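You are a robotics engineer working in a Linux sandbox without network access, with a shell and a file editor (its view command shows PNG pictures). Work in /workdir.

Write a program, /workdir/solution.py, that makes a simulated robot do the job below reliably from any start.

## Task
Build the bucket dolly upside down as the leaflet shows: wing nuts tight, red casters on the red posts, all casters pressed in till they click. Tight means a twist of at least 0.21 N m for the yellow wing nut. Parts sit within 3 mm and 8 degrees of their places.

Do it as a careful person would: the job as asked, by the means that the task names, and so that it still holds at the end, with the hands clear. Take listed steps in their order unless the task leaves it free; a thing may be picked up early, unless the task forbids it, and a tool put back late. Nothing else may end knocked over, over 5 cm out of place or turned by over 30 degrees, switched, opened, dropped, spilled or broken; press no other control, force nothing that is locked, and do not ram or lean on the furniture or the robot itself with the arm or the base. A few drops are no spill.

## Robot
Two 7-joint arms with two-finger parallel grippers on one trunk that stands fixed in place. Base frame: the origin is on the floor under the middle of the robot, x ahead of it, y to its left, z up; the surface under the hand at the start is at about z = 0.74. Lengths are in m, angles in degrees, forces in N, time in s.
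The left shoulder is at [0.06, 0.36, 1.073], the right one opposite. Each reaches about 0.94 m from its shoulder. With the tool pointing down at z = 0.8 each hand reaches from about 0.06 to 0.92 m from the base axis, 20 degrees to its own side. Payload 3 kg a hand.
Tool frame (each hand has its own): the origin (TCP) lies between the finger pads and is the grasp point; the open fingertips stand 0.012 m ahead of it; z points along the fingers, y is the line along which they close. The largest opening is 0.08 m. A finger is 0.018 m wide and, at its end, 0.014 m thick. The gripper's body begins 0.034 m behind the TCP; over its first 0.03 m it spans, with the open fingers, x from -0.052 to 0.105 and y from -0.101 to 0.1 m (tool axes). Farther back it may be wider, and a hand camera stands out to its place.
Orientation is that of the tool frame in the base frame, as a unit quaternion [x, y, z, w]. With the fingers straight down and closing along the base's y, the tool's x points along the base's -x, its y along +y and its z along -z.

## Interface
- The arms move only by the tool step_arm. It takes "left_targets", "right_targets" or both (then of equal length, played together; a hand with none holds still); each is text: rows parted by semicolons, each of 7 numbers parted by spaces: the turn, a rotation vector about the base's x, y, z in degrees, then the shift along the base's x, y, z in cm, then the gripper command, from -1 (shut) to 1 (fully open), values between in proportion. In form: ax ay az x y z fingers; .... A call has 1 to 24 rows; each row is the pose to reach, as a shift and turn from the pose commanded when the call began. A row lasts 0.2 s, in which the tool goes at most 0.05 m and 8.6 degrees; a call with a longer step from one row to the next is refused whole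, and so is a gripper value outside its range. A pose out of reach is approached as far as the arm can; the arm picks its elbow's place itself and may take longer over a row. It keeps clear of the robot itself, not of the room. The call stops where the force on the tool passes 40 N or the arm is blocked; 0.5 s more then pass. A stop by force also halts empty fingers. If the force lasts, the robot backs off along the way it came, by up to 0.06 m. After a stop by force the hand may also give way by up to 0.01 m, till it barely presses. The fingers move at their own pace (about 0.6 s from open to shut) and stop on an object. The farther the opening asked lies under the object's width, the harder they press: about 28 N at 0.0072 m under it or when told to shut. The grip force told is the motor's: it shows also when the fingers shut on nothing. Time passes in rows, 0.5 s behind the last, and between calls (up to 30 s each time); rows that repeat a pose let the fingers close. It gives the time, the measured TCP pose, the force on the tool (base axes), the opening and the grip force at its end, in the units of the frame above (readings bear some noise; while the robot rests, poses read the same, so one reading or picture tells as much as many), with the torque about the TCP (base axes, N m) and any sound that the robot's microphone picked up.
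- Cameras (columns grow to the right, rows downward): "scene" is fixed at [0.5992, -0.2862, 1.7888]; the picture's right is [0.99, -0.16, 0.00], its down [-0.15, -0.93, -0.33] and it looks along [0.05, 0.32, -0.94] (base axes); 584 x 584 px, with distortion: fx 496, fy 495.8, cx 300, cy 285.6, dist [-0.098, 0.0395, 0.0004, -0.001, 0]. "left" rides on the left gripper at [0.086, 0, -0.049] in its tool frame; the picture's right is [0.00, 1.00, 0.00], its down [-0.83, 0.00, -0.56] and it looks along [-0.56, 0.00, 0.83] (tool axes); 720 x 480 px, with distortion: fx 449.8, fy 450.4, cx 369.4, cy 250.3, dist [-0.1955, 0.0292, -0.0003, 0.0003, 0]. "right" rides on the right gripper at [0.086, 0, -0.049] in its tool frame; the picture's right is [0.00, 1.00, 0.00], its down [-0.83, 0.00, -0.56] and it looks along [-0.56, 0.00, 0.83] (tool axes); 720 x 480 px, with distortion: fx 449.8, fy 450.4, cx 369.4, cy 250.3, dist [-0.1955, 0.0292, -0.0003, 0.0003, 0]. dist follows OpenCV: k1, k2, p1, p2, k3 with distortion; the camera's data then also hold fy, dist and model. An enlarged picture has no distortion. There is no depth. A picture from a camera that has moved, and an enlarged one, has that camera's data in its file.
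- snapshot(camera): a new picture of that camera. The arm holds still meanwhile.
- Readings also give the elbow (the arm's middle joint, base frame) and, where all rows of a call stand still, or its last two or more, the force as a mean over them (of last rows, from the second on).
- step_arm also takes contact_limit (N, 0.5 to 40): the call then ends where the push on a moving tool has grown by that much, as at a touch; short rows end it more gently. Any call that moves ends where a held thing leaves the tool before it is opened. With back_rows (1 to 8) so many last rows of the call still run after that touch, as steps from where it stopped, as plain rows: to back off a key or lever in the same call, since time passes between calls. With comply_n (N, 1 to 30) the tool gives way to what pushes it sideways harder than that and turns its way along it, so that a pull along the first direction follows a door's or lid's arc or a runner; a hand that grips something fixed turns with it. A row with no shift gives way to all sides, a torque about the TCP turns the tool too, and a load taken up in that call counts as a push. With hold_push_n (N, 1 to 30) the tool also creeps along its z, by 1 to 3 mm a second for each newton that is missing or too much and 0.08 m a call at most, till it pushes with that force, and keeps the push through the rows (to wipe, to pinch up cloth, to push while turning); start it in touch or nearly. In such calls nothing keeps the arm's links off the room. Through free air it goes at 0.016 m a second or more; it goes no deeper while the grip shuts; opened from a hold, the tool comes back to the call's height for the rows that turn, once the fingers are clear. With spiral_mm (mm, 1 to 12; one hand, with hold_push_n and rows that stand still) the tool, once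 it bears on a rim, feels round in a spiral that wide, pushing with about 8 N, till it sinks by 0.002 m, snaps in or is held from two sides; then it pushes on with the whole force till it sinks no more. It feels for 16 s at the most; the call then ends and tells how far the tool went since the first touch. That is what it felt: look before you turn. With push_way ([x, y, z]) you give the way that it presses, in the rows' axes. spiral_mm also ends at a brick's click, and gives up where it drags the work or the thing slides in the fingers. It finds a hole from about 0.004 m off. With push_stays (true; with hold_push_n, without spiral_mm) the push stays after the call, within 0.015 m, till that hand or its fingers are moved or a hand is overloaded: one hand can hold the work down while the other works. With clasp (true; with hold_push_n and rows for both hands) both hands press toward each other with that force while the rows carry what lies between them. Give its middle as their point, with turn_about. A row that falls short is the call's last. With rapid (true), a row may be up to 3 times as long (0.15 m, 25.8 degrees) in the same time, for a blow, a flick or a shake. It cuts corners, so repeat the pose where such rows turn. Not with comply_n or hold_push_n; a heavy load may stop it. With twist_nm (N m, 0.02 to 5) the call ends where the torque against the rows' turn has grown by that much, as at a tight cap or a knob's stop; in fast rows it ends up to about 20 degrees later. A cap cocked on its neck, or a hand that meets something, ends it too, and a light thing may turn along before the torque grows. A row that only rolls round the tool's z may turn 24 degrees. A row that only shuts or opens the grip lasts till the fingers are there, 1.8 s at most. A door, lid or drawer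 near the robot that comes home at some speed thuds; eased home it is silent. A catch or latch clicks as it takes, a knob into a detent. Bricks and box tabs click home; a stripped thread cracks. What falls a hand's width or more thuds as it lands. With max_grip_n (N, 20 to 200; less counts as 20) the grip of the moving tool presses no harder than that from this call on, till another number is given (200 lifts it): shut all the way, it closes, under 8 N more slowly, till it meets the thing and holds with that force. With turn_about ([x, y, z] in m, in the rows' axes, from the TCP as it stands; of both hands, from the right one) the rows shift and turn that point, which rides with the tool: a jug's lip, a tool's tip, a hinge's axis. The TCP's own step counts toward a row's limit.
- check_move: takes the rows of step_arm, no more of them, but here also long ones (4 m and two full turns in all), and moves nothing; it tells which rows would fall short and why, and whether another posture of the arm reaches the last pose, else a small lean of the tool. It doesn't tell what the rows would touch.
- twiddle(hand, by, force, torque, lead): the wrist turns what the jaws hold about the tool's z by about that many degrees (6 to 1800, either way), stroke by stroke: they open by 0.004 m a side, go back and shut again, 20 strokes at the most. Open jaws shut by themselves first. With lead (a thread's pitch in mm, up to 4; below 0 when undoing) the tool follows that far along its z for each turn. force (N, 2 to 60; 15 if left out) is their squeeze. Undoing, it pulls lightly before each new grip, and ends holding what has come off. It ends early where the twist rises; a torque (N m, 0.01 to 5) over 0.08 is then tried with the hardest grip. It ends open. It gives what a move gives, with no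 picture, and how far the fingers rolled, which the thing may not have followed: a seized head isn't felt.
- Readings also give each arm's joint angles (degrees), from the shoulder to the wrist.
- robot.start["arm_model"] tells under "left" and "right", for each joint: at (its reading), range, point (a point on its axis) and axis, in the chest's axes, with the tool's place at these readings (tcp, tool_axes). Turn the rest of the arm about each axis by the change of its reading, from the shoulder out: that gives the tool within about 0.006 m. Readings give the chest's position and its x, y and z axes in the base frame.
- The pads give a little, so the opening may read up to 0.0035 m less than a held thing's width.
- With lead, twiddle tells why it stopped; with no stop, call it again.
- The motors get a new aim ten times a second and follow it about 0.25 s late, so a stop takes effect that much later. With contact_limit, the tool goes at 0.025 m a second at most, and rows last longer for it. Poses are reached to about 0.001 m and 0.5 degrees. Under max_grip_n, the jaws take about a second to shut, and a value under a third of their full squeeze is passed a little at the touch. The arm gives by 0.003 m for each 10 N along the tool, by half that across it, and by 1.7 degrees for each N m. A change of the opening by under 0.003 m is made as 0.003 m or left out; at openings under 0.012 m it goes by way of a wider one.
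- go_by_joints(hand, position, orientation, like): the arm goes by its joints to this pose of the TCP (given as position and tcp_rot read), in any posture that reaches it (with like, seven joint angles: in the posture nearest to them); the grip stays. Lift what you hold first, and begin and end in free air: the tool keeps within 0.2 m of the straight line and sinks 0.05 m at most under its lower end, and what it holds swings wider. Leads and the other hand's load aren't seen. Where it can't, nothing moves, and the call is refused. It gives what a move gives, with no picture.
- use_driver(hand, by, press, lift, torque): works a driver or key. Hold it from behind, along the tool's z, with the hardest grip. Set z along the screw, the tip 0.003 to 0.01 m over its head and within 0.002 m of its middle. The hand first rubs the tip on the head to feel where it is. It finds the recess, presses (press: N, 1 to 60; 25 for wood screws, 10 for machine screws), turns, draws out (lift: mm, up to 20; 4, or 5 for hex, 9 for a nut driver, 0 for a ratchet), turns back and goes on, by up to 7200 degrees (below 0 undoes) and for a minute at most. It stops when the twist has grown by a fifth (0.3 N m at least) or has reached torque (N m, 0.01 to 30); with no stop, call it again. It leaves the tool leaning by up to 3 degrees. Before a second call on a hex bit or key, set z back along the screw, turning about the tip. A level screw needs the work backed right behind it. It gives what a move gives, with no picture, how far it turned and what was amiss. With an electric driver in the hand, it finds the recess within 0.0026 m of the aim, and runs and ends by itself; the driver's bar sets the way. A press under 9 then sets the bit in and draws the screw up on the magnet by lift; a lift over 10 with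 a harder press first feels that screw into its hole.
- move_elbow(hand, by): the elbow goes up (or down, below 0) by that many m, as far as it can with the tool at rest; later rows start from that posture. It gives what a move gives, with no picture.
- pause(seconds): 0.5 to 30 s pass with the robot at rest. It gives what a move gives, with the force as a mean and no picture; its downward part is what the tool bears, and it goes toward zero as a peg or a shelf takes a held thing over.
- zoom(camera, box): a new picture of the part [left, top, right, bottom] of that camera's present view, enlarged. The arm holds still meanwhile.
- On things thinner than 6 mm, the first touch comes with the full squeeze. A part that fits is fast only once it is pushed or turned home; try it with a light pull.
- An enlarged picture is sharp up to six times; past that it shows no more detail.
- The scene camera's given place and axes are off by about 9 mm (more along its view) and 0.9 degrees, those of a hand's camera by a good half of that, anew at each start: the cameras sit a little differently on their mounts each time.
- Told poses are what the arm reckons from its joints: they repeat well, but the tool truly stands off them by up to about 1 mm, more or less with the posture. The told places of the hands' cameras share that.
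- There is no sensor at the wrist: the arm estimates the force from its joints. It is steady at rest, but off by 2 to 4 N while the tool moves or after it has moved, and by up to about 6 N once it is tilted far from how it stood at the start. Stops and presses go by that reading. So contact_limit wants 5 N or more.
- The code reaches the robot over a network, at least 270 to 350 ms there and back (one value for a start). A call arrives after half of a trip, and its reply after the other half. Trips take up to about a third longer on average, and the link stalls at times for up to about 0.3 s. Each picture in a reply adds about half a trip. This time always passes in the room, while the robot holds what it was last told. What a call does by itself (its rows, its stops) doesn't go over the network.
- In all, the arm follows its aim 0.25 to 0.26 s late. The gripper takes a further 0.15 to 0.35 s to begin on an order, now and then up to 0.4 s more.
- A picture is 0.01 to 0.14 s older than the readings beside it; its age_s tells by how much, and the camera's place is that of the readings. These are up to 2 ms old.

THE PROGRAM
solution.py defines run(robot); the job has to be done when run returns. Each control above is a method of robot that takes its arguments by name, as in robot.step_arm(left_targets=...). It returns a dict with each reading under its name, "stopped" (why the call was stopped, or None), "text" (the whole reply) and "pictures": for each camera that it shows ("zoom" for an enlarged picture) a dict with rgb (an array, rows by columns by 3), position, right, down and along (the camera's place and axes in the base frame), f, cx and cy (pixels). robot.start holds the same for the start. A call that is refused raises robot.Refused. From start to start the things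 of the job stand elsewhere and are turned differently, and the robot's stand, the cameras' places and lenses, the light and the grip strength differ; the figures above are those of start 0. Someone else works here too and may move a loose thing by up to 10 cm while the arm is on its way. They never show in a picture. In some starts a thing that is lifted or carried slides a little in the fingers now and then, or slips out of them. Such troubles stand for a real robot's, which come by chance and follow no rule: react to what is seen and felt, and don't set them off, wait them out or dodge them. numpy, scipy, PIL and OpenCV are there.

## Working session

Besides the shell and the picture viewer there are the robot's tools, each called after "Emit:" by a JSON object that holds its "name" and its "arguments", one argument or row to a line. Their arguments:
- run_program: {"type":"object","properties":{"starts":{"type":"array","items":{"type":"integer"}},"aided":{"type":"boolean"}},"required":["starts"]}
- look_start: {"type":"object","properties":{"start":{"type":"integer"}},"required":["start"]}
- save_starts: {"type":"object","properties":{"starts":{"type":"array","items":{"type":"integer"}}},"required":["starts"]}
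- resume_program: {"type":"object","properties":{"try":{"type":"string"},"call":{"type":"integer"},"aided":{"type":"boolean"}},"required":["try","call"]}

Start 0 reads:
time_s: 0.0
left_position: [0.6214, 0.3173, 1.0325]
left_tcp_rot: [0.001, 1.0, 0.0, 0.0]
left_ft_force: [0.0, 0.0, 0.0]
left_ft_torque: [0.0, 0.0, 0.0]
left_width: 0.0799
left_gripper_force: 0.1
left_joint angles: [5.5, 4.8, -1.2, 118.5, 0.1, 56.7, 4.2]
left_elbow: [0.1682, 0.3509, 1.3809]
right_position: [0.5825, -0.1471, 1.014]
right_tcp_rot: [0.0, 1.0, 0.0, 0.001]
right_ft_force: [0.0, 0.0, 0.0]
right_ft_torque: [0.0, 0.0, 0.0]
right_width: 0.0799
right_gripper_force: 0.1
right_joint angles: [16.7, 6.3, 5.6, 119.5, -0.8, 54.2, 22.7]
right_elbow: [0.1691, -0.3189, 1.378]
chest position: [0.0001, 0.0, 1.0729]
chest axes: [[1.0, -0.0004, 0.0], [0.0004, 1.0, 0.0], [0.0, 0.0, 1.0]]
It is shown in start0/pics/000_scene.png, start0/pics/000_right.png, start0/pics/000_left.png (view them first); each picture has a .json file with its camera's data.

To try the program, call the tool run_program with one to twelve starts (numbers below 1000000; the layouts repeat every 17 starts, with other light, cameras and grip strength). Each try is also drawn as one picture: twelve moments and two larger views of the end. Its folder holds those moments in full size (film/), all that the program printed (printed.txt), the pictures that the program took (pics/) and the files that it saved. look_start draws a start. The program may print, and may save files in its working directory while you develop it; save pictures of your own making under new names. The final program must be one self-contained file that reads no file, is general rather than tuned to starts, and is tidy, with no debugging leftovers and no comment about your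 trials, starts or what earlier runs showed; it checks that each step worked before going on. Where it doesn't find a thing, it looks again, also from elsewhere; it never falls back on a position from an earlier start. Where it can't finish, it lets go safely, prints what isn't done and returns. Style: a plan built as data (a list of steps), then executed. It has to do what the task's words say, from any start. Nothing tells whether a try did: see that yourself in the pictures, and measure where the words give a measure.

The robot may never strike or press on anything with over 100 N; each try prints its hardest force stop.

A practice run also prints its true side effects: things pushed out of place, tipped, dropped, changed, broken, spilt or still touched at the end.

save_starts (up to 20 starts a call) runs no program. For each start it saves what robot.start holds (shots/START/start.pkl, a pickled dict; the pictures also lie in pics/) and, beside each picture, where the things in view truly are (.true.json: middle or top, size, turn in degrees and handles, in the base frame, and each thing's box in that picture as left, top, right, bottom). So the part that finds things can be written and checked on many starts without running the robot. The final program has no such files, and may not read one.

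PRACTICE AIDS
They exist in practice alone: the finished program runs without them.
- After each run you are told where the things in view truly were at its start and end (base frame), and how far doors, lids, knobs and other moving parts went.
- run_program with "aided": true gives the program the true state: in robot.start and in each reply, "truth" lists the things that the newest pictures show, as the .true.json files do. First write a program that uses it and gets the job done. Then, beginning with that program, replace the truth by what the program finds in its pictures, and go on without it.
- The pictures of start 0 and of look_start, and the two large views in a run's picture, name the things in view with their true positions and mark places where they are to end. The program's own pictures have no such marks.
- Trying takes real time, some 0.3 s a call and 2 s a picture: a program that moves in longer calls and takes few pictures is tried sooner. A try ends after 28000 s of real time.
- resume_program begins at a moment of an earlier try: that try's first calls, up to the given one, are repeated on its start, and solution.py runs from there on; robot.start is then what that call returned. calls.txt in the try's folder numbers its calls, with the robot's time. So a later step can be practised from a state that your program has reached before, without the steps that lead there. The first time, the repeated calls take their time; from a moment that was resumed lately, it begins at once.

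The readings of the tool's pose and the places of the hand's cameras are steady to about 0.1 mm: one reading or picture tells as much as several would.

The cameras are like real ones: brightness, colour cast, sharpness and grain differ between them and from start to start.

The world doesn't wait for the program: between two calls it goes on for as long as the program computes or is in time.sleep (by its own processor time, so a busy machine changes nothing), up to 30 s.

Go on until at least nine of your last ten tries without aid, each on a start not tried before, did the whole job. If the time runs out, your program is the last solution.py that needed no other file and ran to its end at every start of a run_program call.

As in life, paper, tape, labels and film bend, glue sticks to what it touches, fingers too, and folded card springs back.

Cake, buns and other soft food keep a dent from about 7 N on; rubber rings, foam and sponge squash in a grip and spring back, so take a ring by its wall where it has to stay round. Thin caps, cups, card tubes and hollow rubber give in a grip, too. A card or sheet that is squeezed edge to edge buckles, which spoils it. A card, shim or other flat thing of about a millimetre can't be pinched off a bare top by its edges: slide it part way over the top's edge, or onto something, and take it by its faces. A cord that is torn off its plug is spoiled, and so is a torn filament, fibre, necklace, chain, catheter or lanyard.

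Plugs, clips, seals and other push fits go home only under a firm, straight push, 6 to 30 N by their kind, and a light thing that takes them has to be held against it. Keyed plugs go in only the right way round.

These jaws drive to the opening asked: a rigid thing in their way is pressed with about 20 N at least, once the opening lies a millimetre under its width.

```bash
cd /workdir; ls -laR . | head -50; cat start0/pics/*.json; nproc; free -g; python3 -c "import cv2, scipy, numpy; print(cv2.__version__, scipy.__version__, numpy.__version__)"; python3 --version
```

```text
.:
total 16
drwxr-xr-x  4 agent agent 4096 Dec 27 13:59 .
drwxr-xr-x 22 root  root  4096 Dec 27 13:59 ..
drwxr-xr-x  2 agent agent 4096 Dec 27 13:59 pics
drwxr-xr-x  3 agent agent 4096 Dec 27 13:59 start0

./pics:
total 8
drwxr-xr-x 2 agent agent 4096 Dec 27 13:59 .
drwxr-xr-x 4 agent agent 4096 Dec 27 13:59 ..

./start0:
total 12
drwxr-xr-x 3 agent agent 4096 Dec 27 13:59 .
drwxr-xr-x 4 agent agent 4096 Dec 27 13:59 ..
drwxr-xr-x 2 agent agent 4096 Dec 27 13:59 pics

./start0/pics:
total 1648
drwxr-xr-x 2 agent agent   4096 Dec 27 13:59 .
drwxr-xr-x 3 agent agent   4096 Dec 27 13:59 ..
-rw-r--r-- 1 agent agent    274 Jan  1  1970 000_left.json
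-rw-r--r-- 1 agent agent 546042 Jan  1  1970 000_left.png
-rw-r--r-- 1 agent agent    277 Jan  1  1970 000_right.json
-rw-r--r-- 1 agent agent 500971 Jan  1  1970 000_right.png
-rw-r--r-- 1 agent agent    275 Jan  1  1970 000_scene.json
-rw-r--r-- 1 agent agent 611816 Jan  1  1970 000_scene.png
{"position": [0.535, 0.3172, 1.081], "right": [0.0022, 1.0, -0.0006], "down": [0.8269, -0.0015, 0.5623], "along": [0.5623, -0.0017, -0.8269], "f": 449.8, "cx": 369.4, "cy": 250.3, "fy": 450.4, "dist": [-0.1955, 0.0292, -0.0003, 0.0003, 0], "model": "radial", "age_s": 0.043}{"position": [0.4965, -0.1469, 1.0627], "right": [0.0011, 1.0, -0.0007], "down": [0.8263, -0.0005, 0.5632], "along": [0.5632, -0.0011, -0.8263], "f": 449.8, "cx": 369.4, "cy": 250.3, "fy": 450.4, "dist": [-0.1955, 0.0292, -0.0003, 0.0003, 0], "model": "radial", "age_s": 0.024}{"position": [0.5992, -0.2862, 1.7888], "right": [0.9871, -0.1598, 0.0], "down": [-0.151, -0.9326, -0.3278], "along": [0.0524, 0.3236, -0.9447], "f": 496.0, "cx": 300.0, "cy": 285.6, "fy": 495.8, "dist": [-0.098, 0.0395, 0.0004, -0.001, 0], "model": "radial", "age_s": 0.092}2
               total        used        free      shared  buff/cache   available
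Mem:               3           0           3           0           0           3
Swap:              0           0           0
4.12.0 1.16.1 2.3.5
Python 3.13.15
```

View /workdir/start0/pics/000_scene.png

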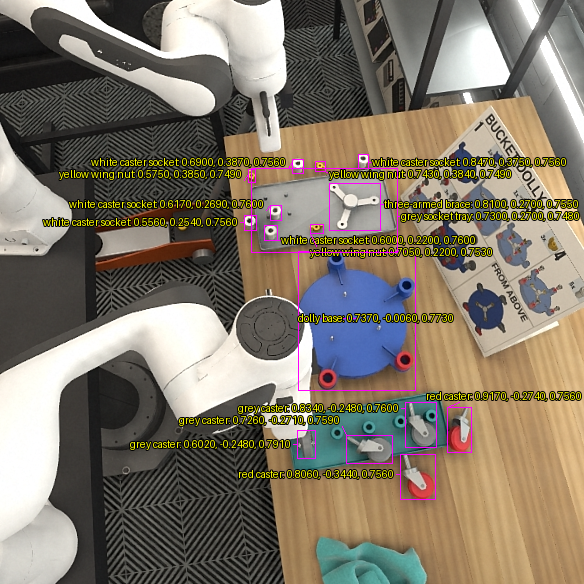

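View /workdir/start0/pics/000_right.png

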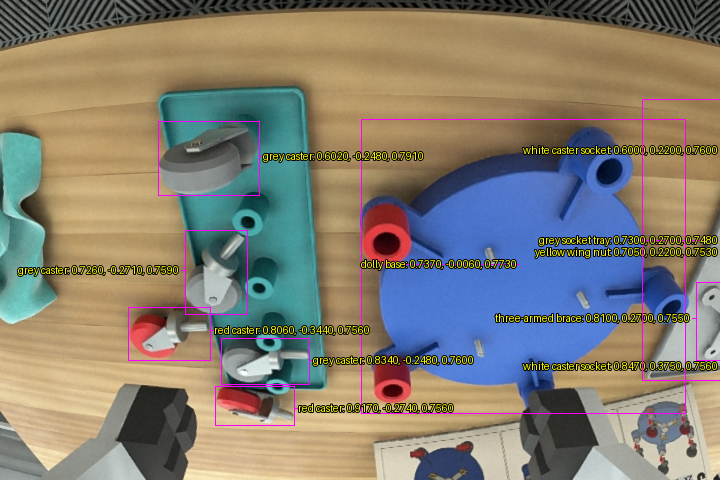

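View /workdir/start0/pics/000_left.png

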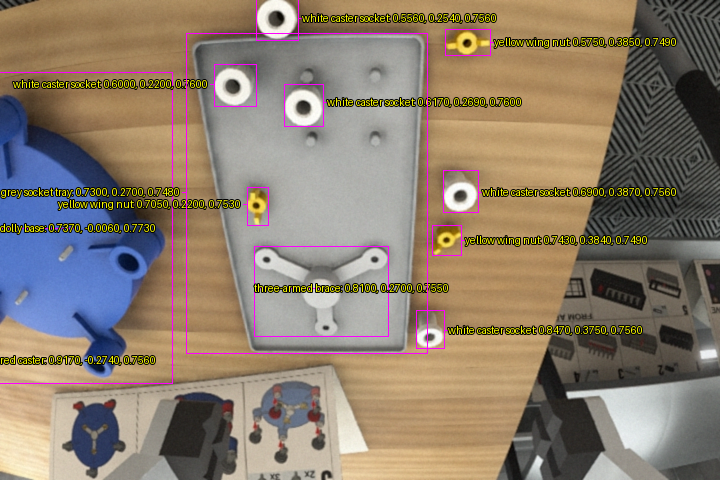

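Emit:
{"name": "save_starts", "arguments": {
  "starts": [0,1,2,3,4,5,6,7,8,9,10,11,12,13,14,15,16]
}}

```text
shots/0: start.pkl, pics/000_scene.true.json, pics/000_right.true.json, pics/000_left.true.json
shots/1: start.pkl, pics/000_scene.true.json, pics/000_right.true.json, pics/000_left.true.json
shots/2: start.pkl, pics/000_scene.true.json, pics/000_right.true.json, pics/000_left.true.json
shots/3: start.pkl, pics/000_scene.true.json, pics/000_right.true.json, pics/000_left.true.json
shots/4: start.pkl, pics/000_scene.true.json, pics/000_right.true.json, pics/000_left.true.json
shots/5: start.pkl, pics/000_scene.true.json, pics/000_right.true.json, pics/000_left.true.json
shots/6: start.pkl, pics/000_scene.true.json, pics/000_right.true.json, pics/000_left.true.json
shots/7: start.pkl, pics/000_scene.true.json, pics/000_right.true.json, pics/000_left.true.json
shots/8: start.pkl, pics/000_scene.true.json, pics/000_right.true.json, pics/000_left.true.json
shots/9: start.pkl, pics/000_scene.true.json, pics/000_right.true.json, pics/000_left.true.json
shots/10: start.pkl, pics/000_scene.true.json, pics/000_right.true.json, pics/000_left.true.json
shots/11: start.pkl, pics/000_scene.true.json, pics/000_right.true.json, pics/000_left.true.json
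shots/12: start.pkl, pics/000_scene.true.json, pics/000_right.true.json, pics/000_left.true.json
shots/13: start.pkl, pics/000_scene.true.json, pics/000_right.true.json, pics/000_left.true.json
shots/14: start.pkl, pics/000_scene.true.json, pics/000_right.true.json, pics/000_left.true.json
shots/15: start.pkl, pics/000_scene.true.json, pics/000_right.true.json, pics/000_left.true.json
shots/16: start.pkl, pics/000_scene.true.json, pics/000_right.true.json, pics/000_left.true.json
```

```bash
cd /workdir; ls -la shots/0 shots/0/pics; cat shots/0/pics/000_scene.true.json; echo; python3 -c "
import pickle
s=pickle.load(open('shots/0/start.pkl','rb'))
for k,v in s.items():
    if k=='pictures':
        for c,p in v.items(): print(c,{a:(b if a!='rgb' else b.shape) for a,b in p.items()})
    else: print(k,':',v)
"
```

```text
shots/0:
total 3044
drwxr-xr-x  3 agent agent    4096 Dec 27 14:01 .
drwxr-xr-x 19 agent agent    4096 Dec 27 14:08 ..
drwxr-xr-x  2 agent agent    4096 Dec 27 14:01 pics
-rw-r--r--  1 agent agent 3101739 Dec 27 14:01 start.pkl

shots/0/pics:
total 1612
drwxr-xr-x 2 agent agent   4096 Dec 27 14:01 .
drwxr-xr-x 3 agent agent   4096 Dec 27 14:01 ..
-rw-r--r-- 1 agent agent    274 Jan  1  1970 000_left.json
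-rw-r--r-- 1 agent agent 538659 Jan  1  1970 000_left.png
-rw-r--r-- 1 agent agent   2704 Jan  1  1970 000_left.true.json
-rw-r--r-- 1 agent agent    277 Jan  1  1970 000_right.json
-rw-r--r-- 1 agent agent 500086 Jan  1  1970 000_right.png
-rw-r--r-- 1 agent agent   2682 Jan  1  1970 000_right.true.json
-rw-r--r-- 1 agent agent    275 Jan  1  1970 000_scene.json
-rw-r--r-- 1 agent agent 571822 Jan  1  1970 000_scene.png
-rw-r--r-- 1 agent agent   2828 Jan  1  1970 000_scene.true.json
{"time_s": 0.0, "things": [{"name": "dolly base", "centre": [0.737, -0.006, 0.773], "size": [0.295, 0.281, 0.066], "yaw": 3.0, "tilt": 0, "foot_top_z": [0.74, 0.806], "box": [298, 251, 415, 390]}, {"name": "three-armed brace", "centre": [0.81, 0.27, 0.755], "size": [0.124, 0.111, 0.023], "yaw": -90.0, "tilt": 0, "foot_top_z": [0.744, 0.767], "box": [329, 183, 380, 230]}, {"name": "white caster socket", "centre": [0.847, 0.375, 0.756], "size": [0.026, 0.026, 0.032], "yaw": -90.0, "tilt": 0, "foot_top_z": [0.74, 0.772], "box": [358, 154, 368, 168]}, {"name": "white caster socket", "centre": [0.69, 0.387, 0.756], "size": [0.026, 0.026, 0.032], "yaw": 63.0, "tilt": 0, "foot_top_z": [0.74, 0.772], "box": [292, 159, 303, 173]}, {"name": "white caster socket", "centre": [0.6, 0.22, 0.76], "size": [0.026, 0.026, 0.032], "yaw": -90.0, "tilt": 0, "foot_top_z": [0.744, 0.776], "box": [264, 225, 277, 240]}, {"name": "white caster socket", "centre": [0.617, 0.269, 0.76], "size": [0.026, 0.026, 0.032], "yaw": 17.0, "tilt": 0, "foot_top_z": [0.744, 0.776], "box": [270, 205, 281, 220]}, {"name": "white caster socket", "centre": [0.556, 0.254, 0.756], "size": [0.026, 0.026, 0.032], "yaw": 74.0, "tilt": 0, "foot_top_z": [0.74, 0.772], "box": [244, 215, 256, 230]}, {"name": "yellow wing nut", "centre": [0.575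, 0.385, 0.749], "size": [0.03, 0.016, 0.019], "yaw": -83.0, "tilt": 0, "foot_top_z": [0.74, 0.759], "box": [248, 169, 255, 182]}, {"name": "yellow wing nut", "centre": [0.743, 0.384, 0.749], "size": [0.03, 0.016, 0.019], "yaw": 135.0, "tilt": 0, "foot_top_z": [0.74, 0.759], "box": [315, 161, 325, 171]}, {"name": "yellow wing nut", "centre": [0.705, 0.22, 0.753], "size": [0.03, 0.016, 0.019], "yaw": 0.0, "tilt": 0, "foot_top_z": [0.744, 0.763], "box": [310, 224, 323, 233]}, {"name": "grey caster", "centre": [0.602, -0.248, 0.791], "size": [0.054, 0.031, 0.088], "yaw": -90.0, "tilt": 0, "foot_top_z": [0.747, 0.835], "box": [297, 430, 315, 458]}, {"name": "red caster", "centre": [0.806, -0.344, 0.756], "size": [0.054, 0.031, 0.088], "yaw": 5.0, "tilt": 90, "foot_top_z": [0.74, 0.771], "box": [400, 454, 435, 499]}, {"name": "grey caster", "centre": [0.726, -0.271, 0.759], "size": [0.054, 0.031, 0.088], "yaw": 46.0, "tilt": 85, "foot_top_z": [0.735, 0.783], "box": [346, 435, 392, 463]}, {"name": "grey caster", "centre": [0.834, -0.248, 0.76], "size": [0.054, 0.031, 0.088], "yaw": 0.0, "tilt": 90, "foot_top_z": [0.744, 0.775], "box": [405, 402, 436, 447]}, {"name": "red caster", "centre": [0.917, -0.274, 0.756], "size": [0.054, 0.031, 0.088], "yaw": -45.0, "tilt": 81, "foot_top_z": [0.724, 0.787], "box": [447, 407, 471, 452]}, {"name": "grey socket tray", "centre": [0.73, 0.27, 0.748], "size": [0.17, 0.32, 0.016], "yaw": -90.0, "tilt": 0, "foot_top_z": [0.74, 0.756], "box": [251, 168, 397, 252]}]}
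stopped : None
text : time_s: 0.0
left_position: [0.6214, 0.3173, 1.0325]
left_tcp_rot: [0.001, 1.0, 0.0, 0.0]
left_ft_force: [0.0, 0.0, 0.0]
left_ft_torque: [0.0, 0.0, 0.0]
left_width: 0.0799
left_gripper_force: 0.1
left_joint angles: [5.5, 4.8, -1.2, 118.5, 0.1, 56.7, 4.2]
left_elbow: [0.1682, 0.3509, 1.3809]
right_position: [0.5825, -0.1471, 1.014]
right_tcp_rot: [0.0, 1.0, 0.0, 0.001]
right_ft_force: [0.0, 0.0, 0.0]
right_ft_torque: [0.0, 0.0, 0.0]
right_width: 0.0799
right_gripper_force: 0.1
right_joint angles: [16.7, 6.3, 5.6, 119.5, -0.8, 54.2, 22.7]
right_elbow: [0.1691, -0.3189, 1.378]
chest position: [0.0001, 0.0, 1.0729]
chest axes: [[1.0, -0.0004, 0.0], [0.0004, 1.0, 0.0], [0.0, 0.0, 1.0]]
time_s : 0.0
left_position : [0.6214, 0.3173, 1.0325]
left_tcp_rot : [0.001, 1.0, 0.0, 0.0]
left_ft_force : [0.0, 0.0, 0.0]
left_ft_torque : [0.0, 0.0, 0.0]
left_width : 0.0799
left_gripper_force : 0.1
left_joint angles : [5.5, 4.8, -1.2, 118.5, 0.1, 56.7, 4.2]
left_elbow : [0.1682, 0.3509, 1.3809]
right_position : [0.5825, -0.1471, 1.014]
right_tcp_rot : [0.0, 1.0, 0.0, 0.001]
right_ft_force : [0.0, 0.0, 0.0]
right_ft_torque : [0.0, 0.0, 0.0]
right_width : 0.0799
right_gripper_force : 0.1
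right_joint angles : [16.7, 6.3, 5.6, 119.5, -0.8, 54.2, 22.7]
right_elbow : [0.1691, -0.3189, 1.378]
chest position : [0.0001, 0.0, 1.0729]
chest axes : [[1.0, -0.0004, 0.0], [0.0004, 1.0, 0.0], [0.0, 0.0, 1.0]]
scene {'position': array([ 0.5992, -0.2862,  1.7888]), 'right': array([ 0.9871, -0.1598,  0.    ]), 'down': array([-0.151 , -0.9326, -0.3278]), 'along': array([ 0.0524,  0.3236, -0.9447]), 'f': 496.0, 'cx': 300.0, 'cy': 285.6, 'fy': 495.8, 'dist': array([-0.098 ,  0.0395,  0.0004, -0.001 ,  0.    ]), 'model': 'radial', 'age_s': 0.092, 'rgb': (584, 584, 3)}
right {'position': array([ 0.4965, -0.1469,  1.0627]), 'right': array([ 1.1e-03,  1.0e+00, -7.0e-04]), 'down': array([ 8.263e-01, -5.000e-04,  5.632e-01]), 'along': array([ 0.5632, -0.0011, -0.8263]), 'f': 449.8, 'cx': 369.4, 'cy': 250.3, 'fy': 450.4, 'dist': array([-0.1955,  0.0292, -0.0003,  0.0003,  0.    ]), 'model': 'radial', 'age_s': 0.024, 'rgb': (480, 720, 3)}
left {'position': array([0.535 , 0.3172, 1.081 ]), 'right': array([ 2.2e-03,  1.0e+00, -6.0e-04]), 'down': array([ 0.8269, -0.0015,  0.5623]), 'along': array([ 0.5623, -0.0017, -0.8269]), 'f': 449.8, 'cx': 369.4, 'cy': 250.3, 'fy': 450.4, 'dist': array([-0.1955,  0.0292, -0.0003,  0.0003,  0.    ]), 'model': 'radial', 'age_s': 0.043, 'rgb': (480, 720, 3)}
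arm_model : {'left': {'at': [5.48, 4.75, -1.17, 118.52, 0.12, 56.72, 4.21], 'range': [[-164.0, 164.0], [-99.0, 99.0], [-164.0, 164.0], [6.0, 174.0], [-164.0, 164.0], [-33.0, 179.0], [-209.0, 119.0]], 'point': [[0.06, 0.36, 0.0], [0.06, 0.36, 0.0], [0.086, 0.3575, 0.3149], [0.168, 0.3513, 0.3081], [0.5333, 0.324, 0.1664], [0.5333, 0.324, 0.1664], [0.6211, 0.3175, 0.0594]], 'axis': [[0.0, 0.0, -1.0], [0.0955, 0.9954, 0.0], [-0.0824, 0.0079, -0.9966], [0.0752, 0.9972, 0.0017], [-0.8338, 0.0619, 0.5486], [0.074, 0.9973, 0.0], [-0.0001, 0.0, 1.0]], 'slides': [False, False, False, False, False, False, False], 'tcp': [0.6211, 0.3175, -0.0406], 'tool_axes': [[-1.0, 0.0007, -0.0001], [0.0007, 1.0, 0.0], [0.0001, 0.0, -1.0]]}, 'right': {'at': [16.73, 6.26, 5.59, 119.5, -0.78, 54.21, 22.73], 'range': [[-164.0, 164.0], [-99.0, 99.0], [-164.0, 164.0], [6.0, 174.0], [-164.0, 164.0], [-33.0, 179.0], [-209.0, 119.0]], 'point': [[0.06, -0.36, 0.0], [0.06, -0.36, 0.0], [0.093, -0.3501, 0.3141], [0.1689, -0.3189, 0.3052], [0.5012, -0.1808, 0.1479], [0.5012, -0.1808, 0.1479], [0.5825, -0.1468, 0.041]], 'axis': [[0.0, 0.0, 1.0], [-0.2879, 0.9577, 0.0], [0.1045, 0.0314, 0.994], [-0.3793, 0.9252, 0.0106], [0.7487, 0.3137, -0.584], [-0.3866, 0.9222, -0.0004], [0.0011, 0.0, -1.0]], 'slides': [False, False, False, False, False, False, False], 'tcp': [0.5826, -0.1468, -0.059], 'tool_axes': [[-1.0, -0.0003, -0.0011], [-0.0003, 1.0, 0.0], [0.0011, 0.0, -1.0]]}}
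```

```bash
cd /workdir; mkdir -p dev; python3 -c "
import pickle,cv2,numpy as np
ims=[]
for i in range(17):
    s=pickle.load(open(f'shots/{i}/start.pkl','rb'))
    im=s['pictures']['scene']['rgb'][:,:,::-1].copy()
    cv2.putText(im,str(i),(10,40),0,1.3,(0,255,255),3)
    ims.append(im)
ims.append(ims[0]*0)
for k in range(3):
    cv2.imwrite(f'dev/sc{k}.png',np.vstack([np.hstack(ims[6*k:6*k+3]),np.hstack(ims[6*k+3:6*k+6])]))
"
```

```text
(no output)
```

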